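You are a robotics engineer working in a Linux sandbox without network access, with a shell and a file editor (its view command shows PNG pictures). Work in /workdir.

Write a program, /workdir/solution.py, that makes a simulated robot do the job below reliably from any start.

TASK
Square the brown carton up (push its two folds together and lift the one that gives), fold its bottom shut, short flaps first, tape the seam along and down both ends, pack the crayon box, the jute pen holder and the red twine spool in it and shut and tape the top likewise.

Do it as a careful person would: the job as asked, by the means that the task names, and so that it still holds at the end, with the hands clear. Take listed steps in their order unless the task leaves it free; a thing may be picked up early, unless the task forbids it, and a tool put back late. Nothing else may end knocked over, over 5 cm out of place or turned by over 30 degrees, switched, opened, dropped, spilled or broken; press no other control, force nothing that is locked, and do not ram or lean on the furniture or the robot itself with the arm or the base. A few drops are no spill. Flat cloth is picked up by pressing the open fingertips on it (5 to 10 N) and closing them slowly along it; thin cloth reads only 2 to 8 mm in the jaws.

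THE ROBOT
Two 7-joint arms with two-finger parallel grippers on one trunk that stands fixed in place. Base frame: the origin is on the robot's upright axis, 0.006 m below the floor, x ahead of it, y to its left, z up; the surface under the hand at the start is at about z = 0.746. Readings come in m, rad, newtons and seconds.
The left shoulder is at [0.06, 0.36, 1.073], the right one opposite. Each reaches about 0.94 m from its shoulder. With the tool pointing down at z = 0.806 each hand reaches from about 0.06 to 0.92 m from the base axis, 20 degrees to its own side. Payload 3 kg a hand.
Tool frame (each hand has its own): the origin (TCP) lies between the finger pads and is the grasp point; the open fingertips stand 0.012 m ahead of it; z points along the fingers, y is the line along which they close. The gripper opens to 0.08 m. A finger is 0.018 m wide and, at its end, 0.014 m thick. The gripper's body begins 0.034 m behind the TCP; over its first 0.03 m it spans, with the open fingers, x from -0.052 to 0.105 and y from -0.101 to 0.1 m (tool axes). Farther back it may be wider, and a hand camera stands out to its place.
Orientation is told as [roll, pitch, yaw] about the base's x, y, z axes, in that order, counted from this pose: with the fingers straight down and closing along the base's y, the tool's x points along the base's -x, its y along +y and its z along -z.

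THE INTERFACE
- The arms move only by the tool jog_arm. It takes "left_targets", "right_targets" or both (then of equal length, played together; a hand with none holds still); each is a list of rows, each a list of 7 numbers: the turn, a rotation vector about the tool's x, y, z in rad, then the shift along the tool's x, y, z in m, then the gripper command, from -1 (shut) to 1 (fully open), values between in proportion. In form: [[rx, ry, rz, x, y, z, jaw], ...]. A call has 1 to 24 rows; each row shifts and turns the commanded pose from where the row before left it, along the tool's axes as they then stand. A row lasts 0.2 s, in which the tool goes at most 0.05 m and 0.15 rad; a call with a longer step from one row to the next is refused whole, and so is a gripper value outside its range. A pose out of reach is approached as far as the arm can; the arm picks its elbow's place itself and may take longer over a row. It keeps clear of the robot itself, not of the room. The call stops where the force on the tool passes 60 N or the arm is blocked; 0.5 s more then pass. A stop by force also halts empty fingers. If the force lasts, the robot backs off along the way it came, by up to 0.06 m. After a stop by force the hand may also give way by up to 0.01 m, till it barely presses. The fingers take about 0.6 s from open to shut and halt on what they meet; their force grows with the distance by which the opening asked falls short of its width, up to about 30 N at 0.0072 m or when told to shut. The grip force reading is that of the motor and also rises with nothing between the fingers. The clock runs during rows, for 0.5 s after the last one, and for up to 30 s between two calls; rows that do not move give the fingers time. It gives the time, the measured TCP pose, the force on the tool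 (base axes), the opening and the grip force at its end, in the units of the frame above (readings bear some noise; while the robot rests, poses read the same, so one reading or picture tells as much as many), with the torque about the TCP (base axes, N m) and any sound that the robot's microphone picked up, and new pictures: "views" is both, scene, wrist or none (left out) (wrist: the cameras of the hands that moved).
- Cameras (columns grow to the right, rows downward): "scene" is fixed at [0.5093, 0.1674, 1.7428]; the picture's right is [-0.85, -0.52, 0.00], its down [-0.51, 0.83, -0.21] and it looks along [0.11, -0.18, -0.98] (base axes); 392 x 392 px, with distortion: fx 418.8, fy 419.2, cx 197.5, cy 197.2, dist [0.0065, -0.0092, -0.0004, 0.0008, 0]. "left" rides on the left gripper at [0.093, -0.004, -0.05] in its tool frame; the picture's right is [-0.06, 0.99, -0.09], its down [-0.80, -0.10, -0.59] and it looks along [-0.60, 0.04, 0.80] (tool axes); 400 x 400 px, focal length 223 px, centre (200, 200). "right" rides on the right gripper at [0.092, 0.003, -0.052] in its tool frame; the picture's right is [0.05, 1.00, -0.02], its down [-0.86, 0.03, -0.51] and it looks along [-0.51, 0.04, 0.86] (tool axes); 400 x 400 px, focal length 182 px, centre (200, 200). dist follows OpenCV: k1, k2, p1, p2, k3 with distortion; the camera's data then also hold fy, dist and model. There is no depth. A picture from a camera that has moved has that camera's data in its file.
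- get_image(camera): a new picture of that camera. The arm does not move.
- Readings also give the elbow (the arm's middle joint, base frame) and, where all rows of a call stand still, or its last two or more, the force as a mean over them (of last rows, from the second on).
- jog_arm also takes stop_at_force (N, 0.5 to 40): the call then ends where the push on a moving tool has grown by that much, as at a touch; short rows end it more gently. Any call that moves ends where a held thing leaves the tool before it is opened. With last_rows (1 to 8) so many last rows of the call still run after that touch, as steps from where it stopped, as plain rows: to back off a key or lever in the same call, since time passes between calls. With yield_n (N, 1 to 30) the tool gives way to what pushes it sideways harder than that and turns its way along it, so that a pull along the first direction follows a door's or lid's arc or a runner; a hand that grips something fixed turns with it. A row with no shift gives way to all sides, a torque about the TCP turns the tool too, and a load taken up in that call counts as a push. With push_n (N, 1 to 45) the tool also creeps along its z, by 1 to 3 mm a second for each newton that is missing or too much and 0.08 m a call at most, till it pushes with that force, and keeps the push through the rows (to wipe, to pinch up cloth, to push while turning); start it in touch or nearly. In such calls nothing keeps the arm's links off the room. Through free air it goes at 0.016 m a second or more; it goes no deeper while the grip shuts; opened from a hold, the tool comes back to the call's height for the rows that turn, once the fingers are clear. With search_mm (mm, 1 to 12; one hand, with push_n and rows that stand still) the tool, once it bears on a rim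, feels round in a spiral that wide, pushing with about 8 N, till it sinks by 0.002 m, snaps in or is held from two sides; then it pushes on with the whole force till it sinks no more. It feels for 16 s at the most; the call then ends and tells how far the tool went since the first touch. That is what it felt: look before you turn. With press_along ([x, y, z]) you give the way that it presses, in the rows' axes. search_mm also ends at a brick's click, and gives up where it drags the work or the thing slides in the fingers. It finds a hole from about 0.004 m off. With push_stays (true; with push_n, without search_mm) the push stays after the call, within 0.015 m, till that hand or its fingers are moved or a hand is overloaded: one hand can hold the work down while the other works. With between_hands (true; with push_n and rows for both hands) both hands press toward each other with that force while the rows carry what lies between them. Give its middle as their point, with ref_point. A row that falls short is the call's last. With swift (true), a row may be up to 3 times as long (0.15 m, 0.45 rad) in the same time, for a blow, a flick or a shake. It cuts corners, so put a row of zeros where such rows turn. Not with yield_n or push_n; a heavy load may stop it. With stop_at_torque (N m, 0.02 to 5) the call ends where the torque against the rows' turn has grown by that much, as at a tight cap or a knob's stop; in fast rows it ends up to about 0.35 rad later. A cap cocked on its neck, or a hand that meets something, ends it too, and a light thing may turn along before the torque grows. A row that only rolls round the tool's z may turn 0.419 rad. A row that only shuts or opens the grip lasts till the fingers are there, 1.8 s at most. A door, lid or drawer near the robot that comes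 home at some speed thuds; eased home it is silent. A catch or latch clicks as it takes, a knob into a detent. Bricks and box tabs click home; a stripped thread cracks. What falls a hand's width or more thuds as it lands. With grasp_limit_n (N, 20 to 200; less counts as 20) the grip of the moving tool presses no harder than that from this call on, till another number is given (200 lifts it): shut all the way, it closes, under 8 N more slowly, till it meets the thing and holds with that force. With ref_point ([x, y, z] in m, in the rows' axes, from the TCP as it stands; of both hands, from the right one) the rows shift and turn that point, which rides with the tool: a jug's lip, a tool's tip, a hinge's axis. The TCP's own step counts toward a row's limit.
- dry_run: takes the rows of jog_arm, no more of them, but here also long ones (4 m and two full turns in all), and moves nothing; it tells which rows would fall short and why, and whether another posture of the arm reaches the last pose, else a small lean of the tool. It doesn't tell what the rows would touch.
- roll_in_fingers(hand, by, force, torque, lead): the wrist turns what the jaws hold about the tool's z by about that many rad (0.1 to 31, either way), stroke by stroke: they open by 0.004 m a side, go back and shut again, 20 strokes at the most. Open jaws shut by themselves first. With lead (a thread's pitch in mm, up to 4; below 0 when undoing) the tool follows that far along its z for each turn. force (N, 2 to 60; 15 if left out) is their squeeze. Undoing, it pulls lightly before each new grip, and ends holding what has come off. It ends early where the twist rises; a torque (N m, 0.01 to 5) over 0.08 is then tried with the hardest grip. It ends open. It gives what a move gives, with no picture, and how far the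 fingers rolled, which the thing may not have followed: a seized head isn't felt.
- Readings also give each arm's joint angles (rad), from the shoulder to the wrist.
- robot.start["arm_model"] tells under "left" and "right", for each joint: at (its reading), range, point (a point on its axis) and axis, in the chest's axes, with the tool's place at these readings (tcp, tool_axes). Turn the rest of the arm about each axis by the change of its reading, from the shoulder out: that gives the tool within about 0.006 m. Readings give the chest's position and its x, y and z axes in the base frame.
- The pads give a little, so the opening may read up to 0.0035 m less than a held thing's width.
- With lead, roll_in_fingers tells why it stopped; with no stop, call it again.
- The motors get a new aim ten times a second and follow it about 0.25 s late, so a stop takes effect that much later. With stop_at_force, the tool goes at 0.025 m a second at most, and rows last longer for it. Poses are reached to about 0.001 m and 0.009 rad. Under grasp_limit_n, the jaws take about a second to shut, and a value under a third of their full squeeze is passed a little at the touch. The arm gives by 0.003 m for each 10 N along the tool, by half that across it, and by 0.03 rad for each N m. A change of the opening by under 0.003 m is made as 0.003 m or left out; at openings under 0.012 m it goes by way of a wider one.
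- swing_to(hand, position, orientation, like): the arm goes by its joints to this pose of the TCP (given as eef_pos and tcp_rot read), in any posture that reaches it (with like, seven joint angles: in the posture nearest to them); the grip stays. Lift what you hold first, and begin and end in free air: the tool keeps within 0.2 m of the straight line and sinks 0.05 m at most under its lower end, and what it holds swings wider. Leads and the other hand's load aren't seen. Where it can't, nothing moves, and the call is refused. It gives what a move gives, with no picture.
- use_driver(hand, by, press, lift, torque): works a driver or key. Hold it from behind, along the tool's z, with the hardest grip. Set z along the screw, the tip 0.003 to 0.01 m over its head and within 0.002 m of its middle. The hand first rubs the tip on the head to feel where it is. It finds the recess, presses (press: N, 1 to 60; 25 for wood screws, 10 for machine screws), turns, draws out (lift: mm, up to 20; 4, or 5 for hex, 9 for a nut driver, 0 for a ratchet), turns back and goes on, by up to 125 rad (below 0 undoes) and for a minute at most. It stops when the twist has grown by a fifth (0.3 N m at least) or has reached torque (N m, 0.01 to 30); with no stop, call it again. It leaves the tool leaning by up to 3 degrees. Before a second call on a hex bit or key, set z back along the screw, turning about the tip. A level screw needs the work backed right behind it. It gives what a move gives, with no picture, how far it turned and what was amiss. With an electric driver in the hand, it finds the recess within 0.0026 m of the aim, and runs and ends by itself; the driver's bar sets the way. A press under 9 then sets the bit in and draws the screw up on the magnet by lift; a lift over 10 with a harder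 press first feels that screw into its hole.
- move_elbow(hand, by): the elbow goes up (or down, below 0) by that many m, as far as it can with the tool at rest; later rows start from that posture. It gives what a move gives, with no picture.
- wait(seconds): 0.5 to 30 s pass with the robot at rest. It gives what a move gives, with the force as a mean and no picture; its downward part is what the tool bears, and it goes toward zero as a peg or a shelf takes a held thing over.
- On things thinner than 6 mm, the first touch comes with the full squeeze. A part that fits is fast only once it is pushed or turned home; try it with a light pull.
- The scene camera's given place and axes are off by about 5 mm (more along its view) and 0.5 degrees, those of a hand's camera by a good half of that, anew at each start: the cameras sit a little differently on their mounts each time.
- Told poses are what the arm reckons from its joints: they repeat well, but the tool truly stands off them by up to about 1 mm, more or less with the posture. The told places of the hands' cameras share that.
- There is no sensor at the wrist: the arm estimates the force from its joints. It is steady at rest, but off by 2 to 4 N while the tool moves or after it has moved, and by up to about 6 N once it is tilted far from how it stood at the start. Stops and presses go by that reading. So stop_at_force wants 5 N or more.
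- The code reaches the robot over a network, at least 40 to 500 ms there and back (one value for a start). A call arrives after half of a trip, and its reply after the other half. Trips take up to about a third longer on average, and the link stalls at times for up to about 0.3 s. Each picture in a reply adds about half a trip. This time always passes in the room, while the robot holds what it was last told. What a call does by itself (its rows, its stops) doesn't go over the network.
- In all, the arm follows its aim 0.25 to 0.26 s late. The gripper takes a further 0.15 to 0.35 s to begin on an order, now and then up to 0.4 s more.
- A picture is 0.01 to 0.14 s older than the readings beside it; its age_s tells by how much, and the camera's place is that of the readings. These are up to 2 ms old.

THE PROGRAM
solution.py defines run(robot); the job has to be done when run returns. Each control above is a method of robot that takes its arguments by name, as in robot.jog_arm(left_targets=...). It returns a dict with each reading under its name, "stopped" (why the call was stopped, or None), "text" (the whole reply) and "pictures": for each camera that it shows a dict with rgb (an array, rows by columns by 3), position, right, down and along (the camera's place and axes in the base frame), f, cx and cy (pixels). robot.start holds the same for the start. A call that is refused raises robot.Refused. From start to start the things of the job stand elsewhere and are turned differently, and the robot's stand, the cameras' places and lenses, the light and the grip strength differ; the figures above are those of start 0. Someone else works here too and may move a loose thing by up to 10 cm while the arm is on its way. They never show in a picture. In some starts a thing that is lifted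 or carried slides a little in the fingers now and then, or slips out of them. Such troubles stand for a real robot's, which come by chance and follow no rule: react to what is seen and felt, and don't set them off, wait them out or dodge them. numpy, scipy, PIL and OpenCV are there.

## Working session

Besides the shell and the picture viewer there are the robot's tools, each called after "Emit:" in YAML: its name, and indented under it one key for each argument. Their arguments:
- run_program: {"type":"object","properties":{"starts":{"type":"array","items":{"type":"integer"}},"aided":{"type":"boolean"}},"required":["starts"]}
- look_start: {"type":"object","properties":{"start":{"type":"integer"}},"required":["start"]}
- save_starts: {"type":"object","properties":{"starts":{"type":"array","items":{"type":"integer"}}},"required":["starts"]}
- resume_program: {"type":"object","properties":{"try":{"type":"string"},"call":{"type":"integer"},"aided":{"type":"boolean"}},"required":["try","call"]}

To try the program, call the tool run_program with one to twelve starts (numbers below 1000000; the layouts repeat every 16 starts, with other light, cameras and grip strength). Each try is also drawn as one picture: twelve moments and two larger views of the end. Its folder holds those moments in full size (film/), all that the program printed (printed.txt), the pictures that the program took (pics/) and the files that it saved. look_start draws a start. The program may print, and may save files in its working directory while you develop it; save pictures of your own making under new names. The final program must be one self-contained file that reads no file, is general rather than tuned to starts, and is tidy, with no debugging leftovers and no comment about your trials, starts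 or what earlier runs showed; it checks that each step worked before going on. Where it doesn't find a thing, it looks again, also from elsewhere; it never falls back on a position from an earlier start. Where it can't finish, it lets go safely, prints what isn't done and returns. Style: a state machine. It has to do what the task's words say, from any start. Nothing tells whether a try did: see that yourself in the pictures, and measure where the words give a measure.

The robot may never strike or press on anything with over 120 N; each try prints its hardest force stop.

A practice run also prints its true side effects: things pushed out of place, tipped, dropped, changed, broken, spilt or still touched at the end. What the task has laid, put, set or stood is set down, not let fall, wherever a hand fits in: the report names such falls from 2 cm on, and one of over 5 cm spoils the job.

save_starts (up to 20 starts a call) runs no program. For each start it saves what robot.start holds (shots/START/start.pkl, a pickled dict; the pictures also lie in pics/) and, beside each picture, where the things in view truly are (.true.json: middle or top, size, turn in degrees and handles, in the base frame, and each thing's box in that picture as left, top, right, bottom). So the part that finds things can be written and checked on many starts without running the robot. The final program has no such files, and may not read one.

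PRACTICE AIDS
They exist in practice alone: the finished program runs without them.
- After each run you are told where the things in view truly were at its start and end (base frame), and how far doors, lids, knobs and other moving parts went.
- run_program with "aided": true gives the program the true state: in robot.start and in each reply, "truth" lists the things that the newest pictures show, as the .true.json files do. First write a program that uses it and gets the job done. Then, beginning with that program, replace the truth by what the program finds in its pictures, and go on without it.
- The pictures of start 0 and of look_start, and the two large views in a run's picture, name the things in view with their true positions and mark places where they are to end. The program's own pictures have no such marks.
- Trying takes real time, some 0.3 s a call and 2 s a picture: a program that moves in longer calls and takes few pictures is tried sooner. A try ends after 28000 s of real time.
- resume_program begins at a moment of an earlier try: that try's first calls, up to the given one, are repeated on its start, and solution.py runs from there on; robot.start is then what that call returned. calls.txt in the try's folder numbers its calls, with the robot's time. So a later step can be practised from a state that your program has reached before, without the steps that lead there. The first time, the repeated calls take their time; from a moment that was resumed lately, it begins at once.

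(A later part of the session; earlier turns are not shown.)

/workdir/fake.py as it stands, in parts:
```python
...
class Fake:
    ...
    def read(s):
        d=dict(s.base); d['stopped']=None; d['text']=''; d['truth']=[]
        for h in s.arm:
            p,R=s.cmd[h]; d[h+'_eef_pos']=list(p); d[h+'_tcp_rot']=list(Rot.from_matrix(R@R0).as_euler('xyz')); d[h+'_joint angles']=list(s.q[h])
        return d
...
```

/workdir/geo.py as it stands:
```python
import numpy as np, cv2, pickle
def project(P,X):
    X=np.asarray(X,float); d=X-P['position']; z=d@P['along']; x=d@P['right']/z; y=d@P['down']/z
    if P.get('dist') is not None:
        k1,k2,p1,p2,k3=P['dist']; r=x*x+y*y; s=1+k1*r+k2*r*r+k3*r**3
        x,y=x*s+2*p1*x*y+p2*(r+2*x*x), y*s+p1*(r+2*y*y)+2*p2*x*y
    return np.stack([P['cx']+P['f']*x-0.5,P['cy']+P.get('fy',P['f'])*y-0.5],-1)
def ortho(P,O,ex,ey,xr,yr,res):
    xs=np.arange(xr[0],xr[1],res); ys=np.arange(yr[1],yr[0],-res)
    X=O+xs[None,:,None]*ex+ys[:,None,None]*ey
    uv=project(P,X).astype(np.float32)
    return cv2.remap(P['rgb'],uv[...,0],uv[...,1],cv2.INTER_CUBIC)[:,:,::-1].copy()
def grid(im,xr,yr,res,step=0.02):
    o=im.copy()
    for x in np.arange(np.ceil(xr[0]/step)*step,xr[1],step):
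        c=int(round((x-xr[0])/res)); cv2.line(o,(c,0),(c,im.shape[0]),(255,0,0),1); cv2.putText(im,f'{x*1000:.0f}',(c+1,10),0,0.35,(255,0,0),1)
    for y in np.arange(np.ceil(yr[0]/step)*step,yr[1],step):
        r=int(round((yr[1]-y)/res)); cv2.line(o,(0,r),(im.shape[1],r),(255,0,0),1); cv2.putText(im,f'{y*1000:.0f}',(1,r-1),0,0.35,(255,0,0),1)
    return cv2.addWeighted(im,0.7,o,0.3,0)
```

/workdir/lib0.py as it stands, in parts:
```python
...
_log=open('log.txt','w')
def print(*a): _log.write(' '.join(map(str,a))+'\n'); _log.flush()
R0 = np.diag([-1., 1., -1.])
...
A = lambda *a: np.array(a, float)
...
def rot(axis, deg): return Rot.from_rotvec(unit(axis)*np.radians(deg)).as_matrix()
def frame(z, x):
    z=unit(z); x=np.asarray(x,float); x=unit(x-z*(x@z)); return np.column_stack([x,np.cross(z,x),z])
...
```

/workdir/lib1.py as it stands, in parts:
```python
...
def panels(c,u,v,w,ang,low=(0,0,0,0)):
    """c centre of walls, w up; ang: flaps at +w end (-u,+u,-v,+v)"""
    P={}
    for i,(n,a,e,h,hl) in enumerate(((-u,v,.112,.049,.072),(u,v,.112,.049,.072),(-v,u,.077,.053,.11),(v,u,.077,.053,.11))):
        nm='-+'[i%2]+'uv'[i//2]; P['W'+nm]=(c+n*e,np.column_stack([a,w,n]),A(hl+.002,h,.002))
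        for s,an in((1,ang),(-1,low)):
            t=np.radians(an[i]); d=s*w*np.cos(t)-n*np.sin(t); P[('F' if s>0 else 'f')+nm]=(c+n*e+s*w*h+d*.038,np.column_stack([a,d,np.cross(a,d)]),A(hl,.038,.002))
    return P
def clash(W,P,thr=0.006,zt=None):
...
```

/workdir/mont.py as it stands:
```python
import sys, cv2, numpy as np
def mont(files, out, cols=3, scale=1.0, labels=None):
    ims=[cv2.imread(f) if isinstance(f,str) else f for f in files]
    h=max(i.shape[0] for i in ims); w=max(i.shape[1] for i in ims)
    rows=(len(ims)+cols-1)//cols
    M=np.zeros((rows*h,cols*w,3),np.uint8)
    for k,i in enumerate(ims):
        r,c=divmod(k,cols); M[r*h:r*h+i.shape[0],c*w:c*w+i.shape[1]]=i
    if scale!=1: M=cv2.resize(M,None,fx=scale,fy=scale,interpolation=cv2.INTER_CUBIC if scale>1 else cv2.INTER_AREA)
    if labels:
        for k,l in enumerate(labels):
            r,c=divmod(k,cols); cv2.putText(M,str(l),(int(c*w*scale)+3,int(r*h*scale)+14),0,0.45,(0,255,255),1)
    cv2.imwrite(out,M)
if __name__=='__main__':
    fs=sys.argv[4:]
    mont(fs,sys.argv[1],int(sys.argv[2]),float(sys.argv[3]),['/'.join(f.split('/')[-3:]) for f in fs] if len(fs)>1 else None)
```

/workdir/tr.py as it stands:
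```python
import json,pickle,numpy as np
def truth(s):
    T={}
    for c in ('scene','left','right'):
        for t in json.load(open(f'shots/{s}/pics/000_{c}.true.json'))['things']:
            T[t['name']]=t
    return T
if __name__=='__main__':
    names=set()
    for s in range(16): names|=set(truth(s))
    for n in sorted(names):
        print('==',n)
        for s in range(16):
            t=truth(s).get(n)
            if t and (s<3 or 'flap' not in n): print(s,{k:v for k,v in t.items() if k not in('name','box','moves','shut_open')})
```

Emit:
run_program:
  starts: [16,17,18,19]
  aided: true

```text
start 16: the program ran to its end; ended at 15 s after 19 calls; force stops 0; side effects: none; picture: runs/043_start16/film.png
truly, at the start (base frame, m): brown carton middle [0.586, -0.062, 0.749], turned -90.0 degrees; crayon box middle [0.729, 0.243, 0.759], turned 90.0 degrees; brown carton inside top [0.539, -0.062, 0.826], turned -90.0 degrees; jute pen holder middle [0.517, 0.197, 0.781], turned 66.0 degrees; red twine spool middle [0.627, 0.295, 0.768], turned -64.0 degrees; brown carton back wall middle [0.587, -0.212, 0.757], turned to 178.0 degrees (shut 90.0, open 0.0); brown carton back top flap middle [0.679, -0.211, 0.757], turned to 0.0 degrees (shut 90.0, open 0.0); brown carton back bottom flap middle [0.496, -0.212, 0.757], turned to 0.2 degrees (shut 90.0, open 0.0); red tape gun middle [0.582, -0.392, 0.775], turned -57.0 degrees; brown carton front top flap middle [0.678, -0.061, 0.749], turned to 0.0 degrees (shut 90.0, open 0.0); brown carton left wall middle [0.586, -0.027, 0.755], turned to 2.0 degrees (shut 90.0, open 0.0); brown carton left top flap middle [0.673, -0.026, 0.755], turned to 0.0 degrees (shut 90.0, open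 0.0); brown carton front bottom flap middle [0.495, -0.062, 0.749], turned to 0.0 degrees (shut 90.0, open 0.0); brown carton left bottom flap middle [0.499, -0.027, 0.755], turned to 0.0 degrees (shut 90.0, open 0.0); carton leaflet middle [0.947, -0.091, 0.879], turned -113.0 degrees
truly, at the end (base frame, m): brown carton middle [0.586, -0.062, 0.749], turned -90.0 degrees; crayon box middle [0.729, 0.243, 0.759], turned 90.0 degrees; brown carton inside top [0.539, -0.062, 0.826], turned -90.0 degrees; jute pen holder middle [0.517, 0.197, 0.781], turned 66.0 degrees; red twine spool middle [0.627, 0.295, 0.768], turned -64.0 degrees; red tape gun middle [0.582, -0.392, 0.775], turned -57.0 degrees; brown carton back wall middle [0.587, -0.212, 0.757], turned to 178.0 degrees (shut 90.0, open 0.0); brown carton back bottom flap middle [0.496, -0.212, 0.757], turned to 0.2 degrees (shut 90.0, open 0.0); brown carton back top flap middle [0.679, -0.211, 0.757], turned to 0.0 degrees (shut 90.0, open 0.0); brown carton front bottom flap middle [0.495, -0.062, 0.749], turned to 0.0 degrees (shut 90.0, open 0.0); brown carton front top flap middle [0.678, -0.061, 0.749], turned to 0.0 degrees (shut 90.0, open 0.0); brown carton left wall middle [0.586, -0.027, 0.755], turned to 2.0 degrees (shut 90.0, open 0.0); brown carton left bottom flap middle [0.499, -0.027, 0.755], turned to 0.0 degrees (shut 90.0, open 0.0); brown carton left top flap middle [0.673, -0.026, 0.755], turned to 0.0 degrees (shut 90.0, open 0.0)
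truly, parts that move: brown carton back wall turns from 90 (shut) to 0 (open) degrees: 178 at the start, 178 to 178 on the way, 178 at the end; brown carton back top flap turns from 90 (shut) to 0 (open) degrees: 0 at the start, 0 to 0 on the way, 0 at the end; brown carton back bottom flap turns from 90 (shut) to 0 (open) degrees: 0.2 at the start, 0.2 to 0.2 on the way, 0.2 at the end; brown carton front top flap turns from 90 (shut) to 0 (open) degrees: 0 at the start, 0 to 0 on the way, 0 at the end; brown carton left wall turns from 90 (shut) to 0 (open) degrees: 2 at the start, 2 to 2 on the way, 2 at the end; brown carton left top flap turns from 90 (shut) to 0 (open) degrees: 0 at the start, 0 to 0 on the way, 0 at the end; brown carton front bottom flap turns from 90 (shut) to 0 (open) degrees: 0 at the start, 0 to 0 on the way, 0 at the end; brown carton left bottom flap turns from 90 (shut) to 0 (open) degrees: 0 at the start, 0 to 0 on the way, 0 at the end

start 17: the program ran to its end; ended at 14 s after 19 calls; force stops 0; side effects: none; picture: runs/043_start17/film.png
truly, at the start (base frame, m): brown carton middle [0.614, 0.016, 0.749], turned -86.0 degrees; crayon box middle [0.757, 0.284, 0.76], turned -97.0 degrees; brown carton inside top [0.567, 0.013, 0.825], turned -86.0 degrees; jute pen holder middle [0.503, 0.285, 0.783], turned 88.0 degrees; red twine spool middle [0.667, 0.366, 0.768], turned -141.0 degrees; brown carton back bottom flap middle [0.534, -0.14, 0.758], turned to 0.0 degrees (shut 90.0, open 0.0); brown carton front bottom flap middle [0.523, 0.01, 0.749], turned to 0.0 degrees (shut 90.0, open 0.0); brown carton left bottom flap middle [0.524, 0.045, 0.755], turned to 0.0 degrees (shut 90.0, open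 0.0); brown carton right bottom flap middle [0.54, -0.174, 0.751], turned to -0.0 degrees (shut 90.0, open 0.0); brown carton back wall middle [0.625, -0.133, 0.758], turned to 178.0 degrees (shut 90.0, open 0.0); brown carton left wall middle [0.611, 0.051, 0.755], turned to 2.0 degrees (shut 90.0, open 0.0); brown carton right wall middle [0.627, -0.168, 0.751], turned to 2.0 degrees (shut 90.0, open 0.0)
truly, at the end (base frame, m): brown carton middle [0.614, 0.016, 0.749], turned -86.0 degrees; crayon box middle [0.757, 0.284, 0.76], turned -97.0 degrees; jute pen holder middle [0.503, 0.285, 0.783], turned 88.0 degrees; red twine spool middle [0.667, 0.366, 0.768], turned -141.0 degrees; red tape gun middle [0.602, -0.341, 0.776], turned -38.0 degrees; brown carton right bottom flap middle [0.54, -0.174, 0.751], turned to -0.0 degrees (shut 90.0, open 0.0); brown carton back bottom flap middle [0.534, -0.14, 0.758], turned to 0.0 degrees (shut 90.0, open 0.0); brown carton back wall middle [0.625, -0.133, 0.758], turned to 178.0 degrees (shut 90.0, open 0.0); brown carton back top flap middle [0.716, -0.127, 0.758], turned to 0.0 degrees (shut 90.0, open 0.0); brown carton front bottom flap middle [0.523, 0.01, 0.749], turned to 0.0 degrees (shut 90.0, open 0.0); brown carton left bottom flap middle [0.524, 0.045, 0.755], turned to 0.0 degrees (shut 90.0, open 0.0); brown carton left wall middle [0.611, 0.051, 0.755], turned to 2.0 degrees (shut 90.0, open 0.0); brown carton front top flap middle [0.705, 0.023, 0.749], turned to 0.0 degrees (shut 90.0, open 0.0)
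truly, parts that move: brown carton back bottom flap turns from 90 (shut) to 0 (open) degrees: 0 at the start, 0 to 0 on the way, 0 at the end; brown carton front bottom flap turns from 90 (shut) to 0 (open) degrees: 0 at the start, 0 to 0 on the way, 0 at the end; brown carton left bottom flap turns from 90 (shut) to 0 (open) degrees: 0 at the start, 0 to 0 on the way, 0 at the end; brown carton right bottom flap turns from 90 (shut) to 0 (open) degrees: -0 at the start, -0 to -0 on the way, -0 at the end; brown carton back wall turns from 90 (shut) to 0 (open) degrees: 178 at the start, 178 to 178 on the way, 178 at the end; brown carton left wall turns from 90 (shut) to 0 (open) degrees: 2 at the start, 2 to 2 on the way, 2 at the end; brown carton right wall turns from 90 (shut) to 0 (open) degrees: 2 at the start, 2 to 2 on the way, 2 at the end; brown carton left top flap turns from 90 (shut) to 0 (open) degrees: 0 at the start, 0 to 0 on the way, 0 at the end

start 18: the program ran to its end; ended at 20 s after 19 calls; force stops 0; side effects: none; picture: runs/043_start18/film.png
truly, at the start (base frame, m): brown carton middle [0.585, -0.027, 0.739], turned -109.0 degrees; crayon box middle [0.727, 0.205, 0.749], turned -14.0 degrees; brown carton inside top [0.54, -0.012, 0.815], turned -109.0 degrees; jute pen holder middle [0.5, 0.183, 0.771], turned -106.0 degrees; red twine spool middle [0.597, 0.23, 0.759], turned -38.0 degrees; brown carton back wall middle [0.536, -0.169, 0.748], turned to 178.0 degrees (shut 90.0, open 0.0); brown carton back bottom flap middle [0.45, -0.14, 0.748], turned to 0.0 degrees (shut 90.0, open 0.0); brown carton back top flap middle [0.623, -0.199, 0.748], turned to 0.0 degrees (shut 90.0, open 0.0); brown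 carton front bottom flap middle [0.498, 0.002, 0.739], turned to 0.0 degrees (shut 90.0, open 0.0); brown carton left wall middle [0.596, 0.006, 0.745], turned to 2.0 degrees (shut 90.0, open 0.0); brown carton left bottom flap middle [0.513, 0.034, 0.745], turned to 0.0 degrees (shut 90.0, open 0.0); brown carton front top flap middle [0.671, -0.057, 0.739], turned to 0.0 degrees (shut 90.0, open 0.0); brown carton left top flap middle [0.679, -0.022, 0.745], turned to 0.0 degrees (shut 90.0, open 0.0); red tape gun middle [0.556, -0.422, 0.766], turned -11.0 degrees
truly, at the end (base frame, m): brown carton middle [0.585, -0.027, 0.739], turned -109.0 degrees; crayon box middle [0.727, 0.205, 0.749], turned -14.0 degrees; brown carton inside top [0.54, -0.012, 0.815], turned -109.0 degrees; jute pen holder middle [0.5, 0.183, 0.771], turned -106.0 degrees; red twine spool middle [0.597, 0.23, 0.759], turned -38.0 degrees; red tape gun middle [0.556, -0.422, 0.766], turned -11.0 degrees; brown carton right top flap middle [0.608, -0.231, 0.741], turned to -0.0 degrees (shut 90.0, open 0.0); brown carton right wall middle [0.525, -0.203, 0.741], turned to 2.0 degrees (shut 90.0, open 0.0); brown carton back top flap middle [0.623, -0.199, 0.748], turned to 0.0 degrees (shut 90.0, open 0.0); brown carton back wall middle [0.536, -0.169, 0.748], turned to 178.0 degrees (shut 90.0, open 0.0); brown carton right bottom flap middle [0.442, -0.174, 0.741], turned to -0.0 degrees (shut 90.0, open 0.0); brown carton back bottom flap middle [0.45, -0.14, 0.748], turned to 0.0 degrees (shut 90.0, open 0.0)
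truly, parts that move: brown carton back wall turns from 90 (shut) to 0 (open) degrees: 178 at the start, 178 to 178 on the way, 178 at the end; brown carton back bottom flap turns from 90 (shut) to 0 (open) degrees: 0 at the start, 0 to 0 on the way, 0 at the end; brown carton back top flap turns from 90 (shut) to 0 (open) degrees: 0 at the start, 0 to 0 on the way, 0 at the end; brown carton front bottom flap turns from 90 (shut) to 0 (open) degrees: 0 at the start, 0 to 0 on the way, 0 at the end; brown carton left wall turns from 90 (shut) to 0 (open) degrees: 2 at the start, 2 to 2 on the way, 2 at the end; brown carton left bottom flap turns from 90 (shut) to 0 (open) degrees: 0 at the start, 0 to 0 on the way, 0 at the end; brown carton front top flap turns from 90 (shut) to 0 (open) degrees: 0 at the start, 0 to 0 on the way, 0 at the end; brown carton left top flap turns from 90 (shut) to 0 (open) degrees: 0 at the start, 0 to 0 on the way, 0 at the end

start 19: the program ran to its end; ended at 27 s after 19 calls; force stops 0; side effects: none; picture: runs/043_start19/film.png
truly, at the start (base frame, m): brown carton middle [0.631, 0.188, 0.739], turned -56.0 degrees; crayon box middle [0.754, 0.366, 0.748], turned -105.0 degrees; brown carton inside top [0.592, 0.161, 0.815], turned -56.0 degrees; jute pen holder middle [0.522, 0.391, 0.77], turned -63.0 degrees; red twine spool middle [0.594, 0.473, 0.758], turned 173.0 degrees; brown carton back bottom flap middle [0.64, 0.012, 0.748], turned to 0.0 degrees (shut 90.0, open 0.0); brown carton right bottom flap middle [0.663, -0.014, 0.741], turned to -0.0 degrees (shut 90.0, open 0.0); brown carton back wall middle [0.715, 0.064, 0.748], turned to 178.0 degrees (shut 90.0, open 0.0); brown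 carton right wall middle [0.735, 0.035, 0.741], turned to 2.0 degrees (shut 90.0, open 0.0); brown carton front bottom flap middle [0.555, 0.136, 0.739], turned to 0.0 degrees (shut 90.0, open 0.0); brown carton left bottom flap middle [0.539, 0.167, 0.745], turned to 0.0 degrees (shut 90.0, open 0.0); brown carton back top flap middle [0.791, 0.116, 0.748], turned to 0.0 degrees (shut 90.0, open 0.0); brown carton left wall middle [0.611, 0.217, 0.745], turned to 2.0 degrees (shut 90.0, open 0.0); red tape gun middle [0.72, -0.248, 0.766], turned -38.0 degrees; brown carton front top flap middle [0.706, 0.239, 0.739], turned to 0.0 degrees (shut 90.0, open 0.0); brown carton left top flap middle [0.683, 0.266, 0.745], turned to 0.0 degrees (shut 90.0, open 0.0)
truly, at the end (base frame, m): brown carton middle [0.631, 0.188, 0.739], turned -56.0 degrees; crayon box middle [0.754, 0.366, 0.748], turned -105.0 degrees; brown carton inside top [0.592, 0.161, 0.815], turned -56.0 degrees; jute pen holder middle [0.522, 0.391, 0.77], turned -63.0 degrees; red twine spool middle [0.594, 0.473, 0.758], turned 173.0 degrees; red tape gun middle [0.72, -0.248, 0.766], turned -38.0 degrees; brown carton right bottom flap middle [0.663, -0.014, 0.741], turned to -0.0 degrees (shut 90.0, open 0.0); brown carton back bottom flap middle [0.64, 0.012, 0.748], turned to 0.0 degrees (shut 90.0, open 0.0); brown carton back wall middle [0.715, 0.064, 0.748], turned to 178.0 degrees (shut 90.0, open 0.0); carton leaflet middle [0.999, -0.005, 0.869], turned -78.0 degrees; brown carton back top flap middle [0.791, 0.116, 0.748], turned to 0.0 degrees (shut 90.0, open 0.0); brown carton front bottom flap middle [0.555, 0.136, 0.739], turned to 0.0 degrees (shut 90.0, open 0.0)
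truly, parts that move: brown carton back bottom flap turns from 90 (shut) to 0 (open) degrees: 0 at the start, 0 to 0 on the way, 0 at the end; brown carton right bottom flap turns from 90 (shut) to 0 (open) degrees: -0 at the start, -0 to -0 on the way, -0 at the end; brown carton back wall turns from 90 (shut) to 0 (open) degrees: 178 at the start, 178 to 178 on the way, 178 at the end; brown carton right wall turns from 90 (shut) to 0 (open) degrees: 2 at the start, 2 to 2 on the way, 2 at the end; brown carton front bottom flap turns from 90 (shut) to 0 (open) degrees: 0 at the start, 0 to 0 on the way, 0 at the end; brown carton left bottom flap turns from 90 (shut) to 0 (open) degrees: 0 at the start, 0 to 0 on the way, 0 at the end; brown carton back top flap turns from 90 (shut) to 0 (open) degrees: 0 at the start, 0 to 0 on the way, 0 at the end; brown carton left wall turns from 90 (shut) to 0 (open) degrees: 2 at the start, 2 to 2 on the way, 2 at the end
```

```bash
cd /workdir && cat runs/043_start16/log.txt | cut -c1-600; cat > t.py <<'E'
exec(open('lib0.py').read().replace("def print","def _print")); exec(open('lib1.py').read())
P=panels(A(0,0,0.055),X,Y,Z,(0,0,-74,-74),(90,90,90,90))
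def ori(al,be): return rot(Y,-al)@rot(X,be)@frame(-Z,Y)
def ori2(al,be): return rot(X,be)@rot(Y,-al)@frame(-Z,Y)
for al,be,u,v,h in((0,29,0,.036,.036),(15,29,.016,.036,.04),(15,29,.018,.036,.04),(20,29,.022,.036,.042),(20,32,.022,.038,.042),(25,29,.027,.036,.045),(25,32,.028,.038,.045),(28,32,.032,.038,.048),(-8,29,-.009,.036,.034),(-12,29,-.013,.036,.034),(-12,32,-.013,.04,.032),(0,29,0,.038,.04),(0,10,0,-.035,.062),(0,15,0,-.025,.058),(0,5,0,-.035,.062),(0,0,0,-.04,.058)):
    print(al,be,u,v,h,clash((A(u,v,h),ori(al,be),0.06),P,0.012))
E
python3 t.py
```

```text
[survey] t=2  | l 400,300,1200 e=1,0,0 r=0 F=0,-2,0 g=80 | r 400,-300,1199 e=1,0,-1 r=0 F=1,0,0 g=80 
[sides] t=4  | l 518,142,1107 e=1,-1,0 r=0 F=0,-3,1 g=80 | r 456,-393,1107 e=1,0,0 r=0 F=0,1,0 g=80 
[folds] t=7  | l 586,64,967 e=0,1,0 r=0 F=0,-2,0 g=40 | r 586,-292,967 e=1,0,0 r=0 F=0,0,-1 g=80 
[box] t=10  | l 728,272,897 e=-1,1,0 r=0 F=-1,0,0 g=80 | r 545,-368,948 e=0,-1,0 r=0 F=1,1,0 g=80 
[red twine spool] t=11  | l 627,295,907 e=0,0,0 r=1 F=0,-1,2 g=80 
[jute pen holder] t=12  | l 517,196,908 e=0,-1,1 r=0 F=0,-2,2 g=80 
{'stopped': None, 'text': 'left hand would fall short: row 2 (row 2: the arm is stretched; short by 0.598 m and 0.0 rad; no clear posture reaches the last pose from here)', 'left hand would fall short': 'row 2 (row 2: the arm is stretched; short by 0.598 m and 0.0 rad; no clear posture reaches the last pose from here)', 'pictures': {}}
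t: 14.9
left_eef_pos: [0.3995, 0.3299, 1.15]
left_tcp_rot: [0.0, -0.002, -0.002]
left_wrist_force: [0.9, -1.2, -0.8]
left_wrist_torque: [0.23, -0.03, -0.16]
left_finger_gap: 0.0799
left_grasp_force: 0.0
left_joint angles: [0.103, -0.7, -0.01, 2.51, -0.007, 1.328, 0.094]
left_elbow: [-0.08, 0.3751, 1.368]
right_eef_pos: [0.5455, -0.3678, 0.9472]
right_tcp_rot: [0.0, 0.0, -0.997]
right_wrist_force: [1.3, -0.1, -1.0]
right_wrist_torque: [-0.04, 0.13, 0.07]
right_finger_gap: 0.0799
right_grasp_force: 0.0
right_joint angles: [0.054, 0.0, -0.072, 2.423, 0.0, 0.719, 0.979]
right_elbow: [0.1428, -0.3612, 1.3889]
chest position: [0.0001, -0.0, 1.0728]
chest axes: [[1.0, 0.0001, -0.0001], [-0.0001, 1.0, 0.0001], [0.0001, -0.0001, 1.0]]
0 29 0 0.036 0.036 palm/W-u:9 palm/F-u:9 palm/W+u:9 palm/F+u:9 cam/F+v:5
15 29 0.016 0.036 0.04 palm/W-u:5 palm/F-u:3 palm/W+u:2 palm/F+u:6 cam/W+v:11 cam/F+v:2 f-/f+v:10
15 29 0.018 0.036 0.04 palm/W-u:7 palm/F-u:5 palm/W+u:-0 palm/F+u:4 cam/W+v:11 cam/F+v:2 f-/f+v:10
20 29 0.022 0.036 0.042 palm/W-u:3 palm/F-u:3 palm/W+u:-0 palm/F+u:3 cam/W+v:9 cam/F+v:1 f-/f+v:9
20 32 0.022 0.038 0.042 palm/W-u:4 palm/F-u:4 palm/W+u:-1 palm/F+u:3 cam/W+v:11 cam/F+v:4 f-/f+v:9
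25 29 0.027 0.036 0.045 palm/W-u:3 palm/F-u:9 palm/W+u:2 palm/F+u:-0 cam/W+v:8 cam/F+v:-1 f-/f+v:9
25 32 0.028 0.038 0.045 palm/W-u:5 palm/F-u:11 palm/f-u:11 palm/W+u:0 palm/F+u:-1 cam/W+v:10 cam/F+v:3 f-/f+v:9
28 32 0.032 0.038 0.048 palm/W-u:6 palm/f-u:9 palm/W+u:5 palm/F+u:-2 cam/W+v:10 cam/F+v:3 f-/f+v:10
-8 29 -0.009 0.036 0.034 palm/W-u:4 palm/F-u:9 palm/W+u:8 palm/F+u:6 cam/W+v:9 cam/F+v:0 wrist/F+u:6 f+/f+u:6 f+/f+v:9
-12 29 -0.013 0.036 0.034 palm/W-u:2 palm/F-u:8 palm/W+u:6 palm/F+u:4 cam/W+v:7 cam/F+v:-2 wrist/W+u:11 wrist/F+u:2 f+/f+u:9 f+/f+v:6
-12 32 -0.013 0.04 0.032 palm/W-u:2 palm/F-u:9 palm/W+u:5 palm/F+u:4 cam/W+v:7 cam/F+v:-1 wrist/W+u:10 wrist/F+u:2 wrist/W-v:11 wrist/F-v:11 f+/f+u:9 f+/f+v:4
0 29 0 0.038 0.04 palm/W-u:9 palm/F-u:9 palm/W+u:9 palm/F+u:9 cam/F+v:9
0 10 0 -0.035 0.062 palm/W-u:9 palm/F-u:9 palm/W+u:9 palm/F+u:9 palm/W-v:-0 palm/F-v:2 block/W-v:-2 block/F-v:-1
0 15 0 -0.025 0.058 palm/W-u:9 palm/F-u:9 palm/W+u:9 palm/F+u:9 palm/W-v:4 palm/F-v:4 block/W-v:-2 block/F-v:-2
0 5 0 -0.035 0.062 palm/W-u:9 palm/F-u:9 palm/W+u:9 palm/F+u:9 palm/W-v:5 palm/F-v:5 block/W-v:-1 block/F-v:-2
0 0 0 -0.04 0.058 palm/W-u:9 palm/F-u:9 palm/W+u:9 palm/F+u:9 palm/W-v:4 palm/F-v:4 block/W-v:-2 block/F-v:-2
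```

```bash
cd /workdir; cat > t.py <<'E'
import pickle,glob
from mont import mont
ims=[];L=[]
for s in (17,19):
    D=pickle.load(open(f'runs/043_start{s}/data.pkl','rb'))
    for tag,P,T,r in D[2:]:
        for c,p in P.items(): ims.append(p['rgb'][:,:,::-1]); L.append(f'{s} {tag} {c}')
mont(ims,'v/a.png',5,0.78,L)
E
python3 t.py
```

```text
(no output)
```

View /workdir/v/a.png

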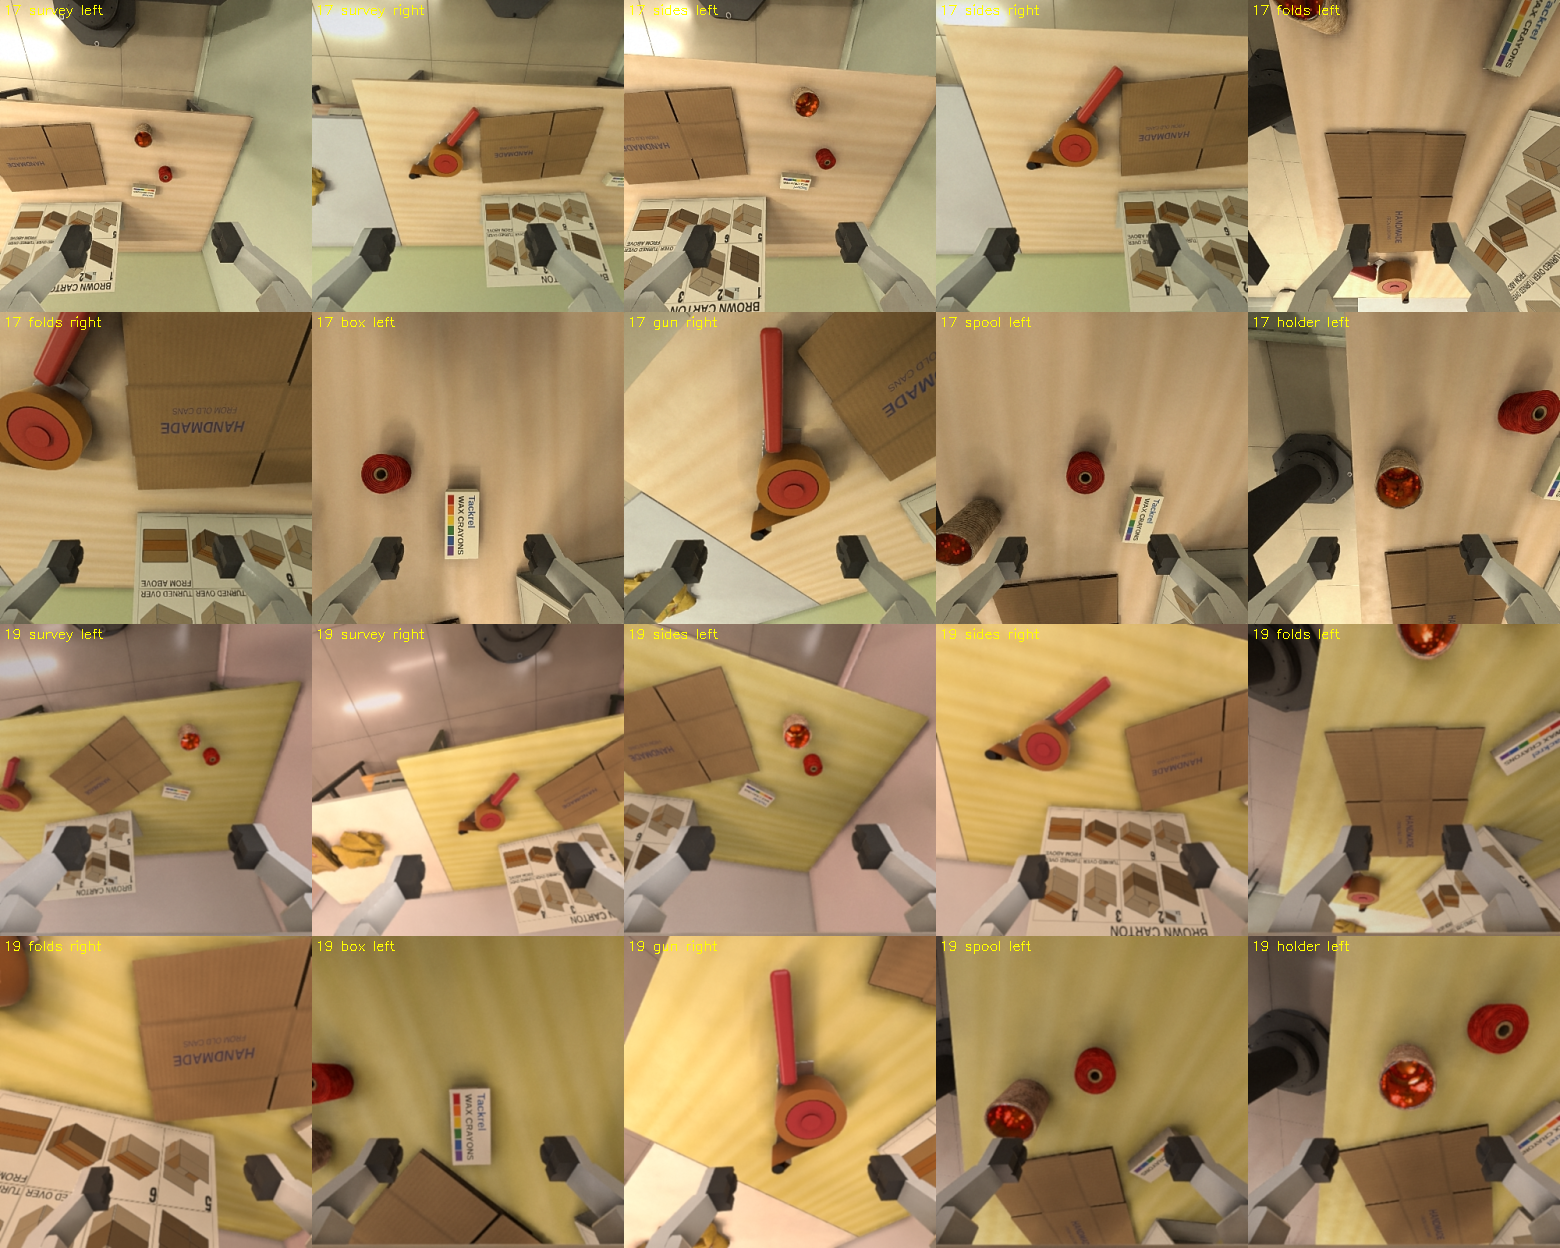

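```bash
cd /workdir && cat > t.py <<'E'
import pickle,glob,numpy as np,cv2
from tr import truth
from geo import *
from mont import mont
A=lambda *a:np.array(a,float)
ims=[]
for s in range(16):
    T=truth(s); T2=truth(s+16); T={**T2,**T}
    zt=T['brown carton']['foot_top_z'][0]
    P=pickle.load(open(f'shots/{s}/start.pkl','rb'))['pictures']['scene']
    P={k:(np.array(v) if isinstance(v,list) else v) for k,v in P.items()}
    y0=-0.35 if s==8 else 0
    im=ortho(P,A(0,y0,zt),A(0,-1,0),A(1,0,0),(-.55,.55),(0.2,1.05),0.003)
    for x in(.4,.6,.8): cv2.line(im,(0,int((1.05-x)/.003)),(400,int((1.05-x)/.003)),(255,0,0),1)
    cv2.line(im,(int((.55+y0)/.003),0),(int((.55+y0)/.003),400),(255,0,0),1)
    ims.append(im)
    t=T.get('carton leaflet')
    if t:
        a=np.radians(t['yaw']+90); f=A(np.cos(a),np.sin(a),0); l=A(-f[1],f[0],0); o=f"{s} head {t['yaw']+90:.0f} foot {np.array(t['centre'])@f-t['size'][1]/2:.3f} l {np.array(t['centre'])@l:.2f} {t['size']}"
        for n in('brown carton','red tape gun','crayon box','jute pen holder','red twine spool'):
            if n in T: c=np.array(T[n]['centre']); o+=f" | {n[-4:]} {c@f:.2f},{c@l:.2f}"+(f",{T[n]['yaw']-t['yaw']-90:.0f}" if n[-1]=='n' else '')
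        print(o)
mont(ims,'v/a.png',4,1,list(range(16)))
E
python3 t.py
```

```text
0 head -23 foot 0.811 l 0.29 [0.42, 0.193, 0.265] | rton 0.56,0.17,-67 |  gun 0.69,-0.13,-34 |  box 0.58,0.51 | lder 0.40,0.38 | pool 0.46,0.52
5 head 8 foot 0.802 l -0.23 [0.42, 0.193, 0.265] | rton 0.62,-0.13,-79 |  gun 0.54,-0.51,32 |  box 0.76,0.13 | lder 0.60,0.14 | pool 0.62,0.26
6 head -8 foot 0.784 l 0.04 [0.42, 0.193, 0.265] | rton 0.51,0.15,-77 |  gun 0.57,-0.23,-28 |  box 0.64,0.39 | lder 0.40,0.38 | pool 0.45,0.45
7 head 13 foot 0.743 l -0.32 [0.42, 0.193, 0.265] | rton 0.49,-0.00,-117 |  gun 0.44,-0.37,7 |  box 0.72,0.13 | lder 0.54,0.20 | pool 0.61,0.29
9 head -5 foot 0.744 l -0.05 [0.42, 0.193, 0.265] | rton 0.50,-0.01,-82 |  gun 0.57,-0.37,69 |  box 0.65,0.30 | lder 0.52,0.27 | pool 0.47,0.17
```

View /workdir/v/a.png

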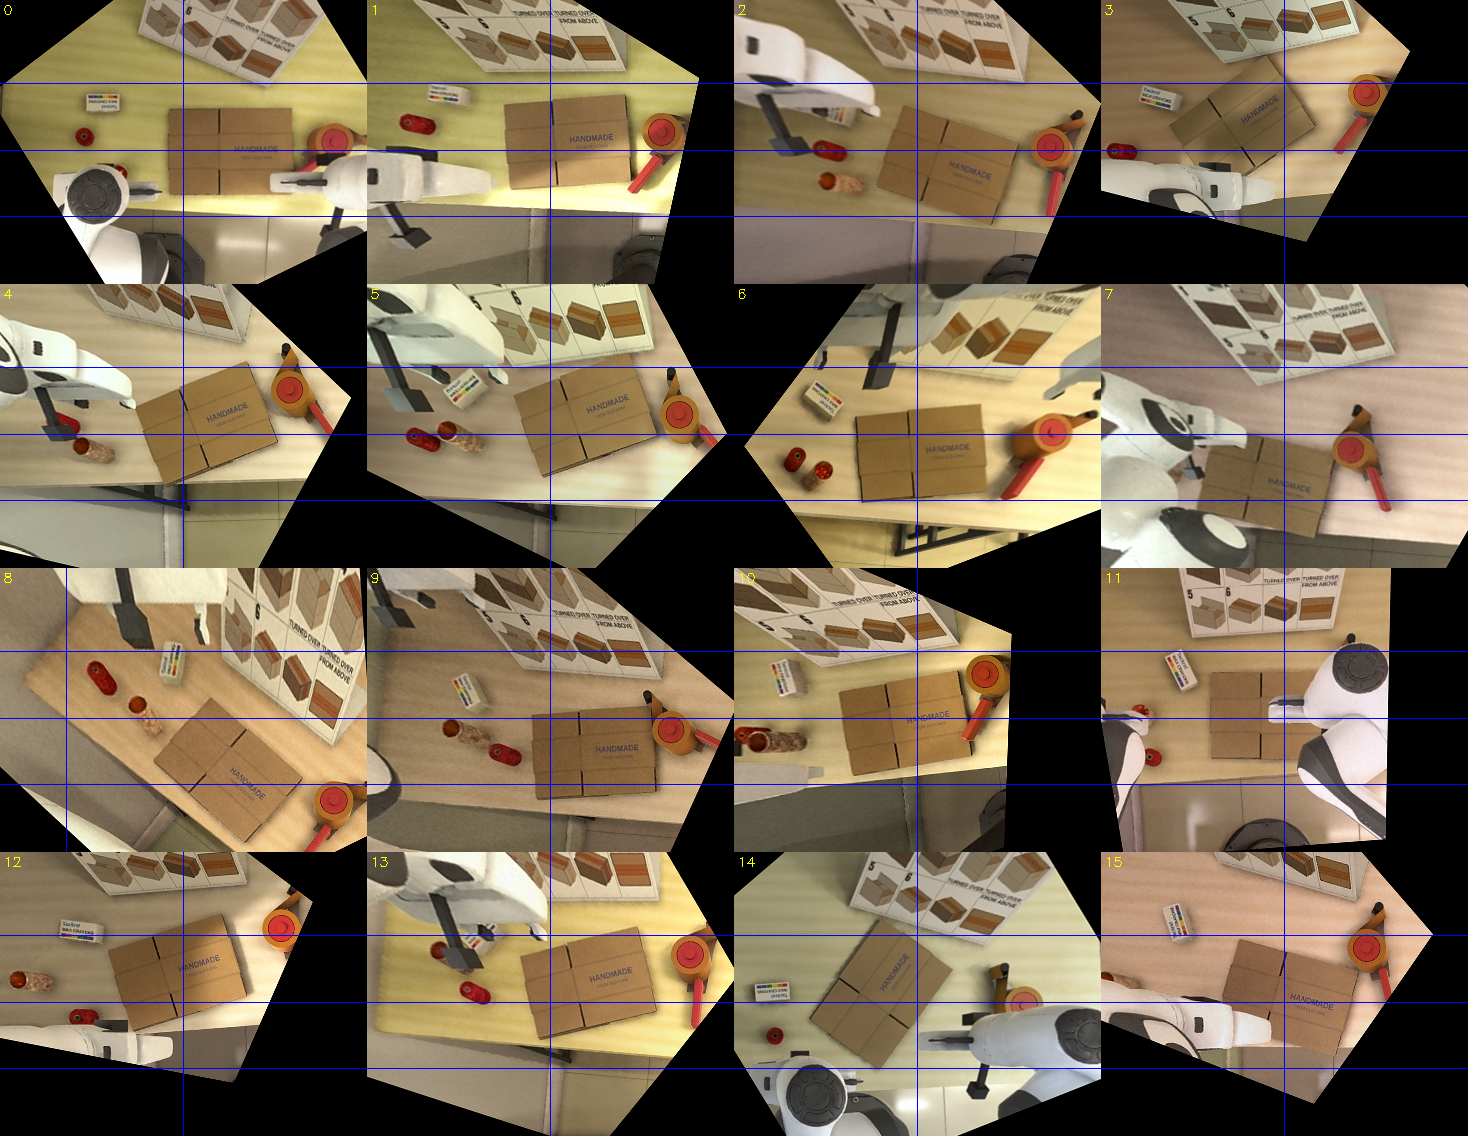

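```bash
cd /workdir && cat > t.py <<'E'
import pickle,glob,numpy as np,cv2
from geo import *
from mont import mont
A=lambda *a:np.array(a,float)
ims=[]
for s in (16,17,18,19):
    D=pickle.load(open(f'runs/043_start{s}/data.pkl','rb')); T=D[-1][2]; zt=T['brown carton']['foot_top_z'][0]; print(s,T.get('carton leaflet'))
    o=[]
    for tag,P,_,r in D[2:4]:
        P={k:(np.array(v) if isinstance(v,list) else v) for k,v in list(P.values())[0].items()}
        o.append(ortho(P,A(0,0,zt),A(0,-1,0),A(1,0,0),(-1,1),(0.25,1.3),0.003))
    im=np.hstack([o[0][:,:333],o[1][:,333:]]); ims.append(grid(im,(-1,1),(0.25,1.3),0.003,0.2))
mont(ims,'v/a.png',2,1)
E
python3 t.py
```

```text
16 {'name': 'carton leaflet', 'centre': [0.947, -0.091, 0.879], 'size': [0.42, 0.193, 0.265], 'yaw': -113.0, 'tilt': 0, 'foot_top_z': [0.746, 1.012]}
17 {'name': 'carton leaflet', 'centre': [0.928, -0.021, 0.88], 'size': [0.42, 0.193, 0.265], 'yaw': -90.0, 'tilt': 0, 'foot_top_z': [0.747, 1.012]}
18 {'name': 'carton leaflet', 'centre': [0.928, -0.128, 0.87], 'size': [0.42, 0.193, 0.265], 'yaw': -97.0, 'tilt': 0, 'foot_top_z': [0.737, 1.002]}
19 {'name': 'carton leaflet', 'centre': [0.999, -0.005, 0.869], 'size': [0.42, 0.193, 0.265], 'yaw': -78.0, 'tilt': 0, 'foot_top_z': [0.737, 1.002]}
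```

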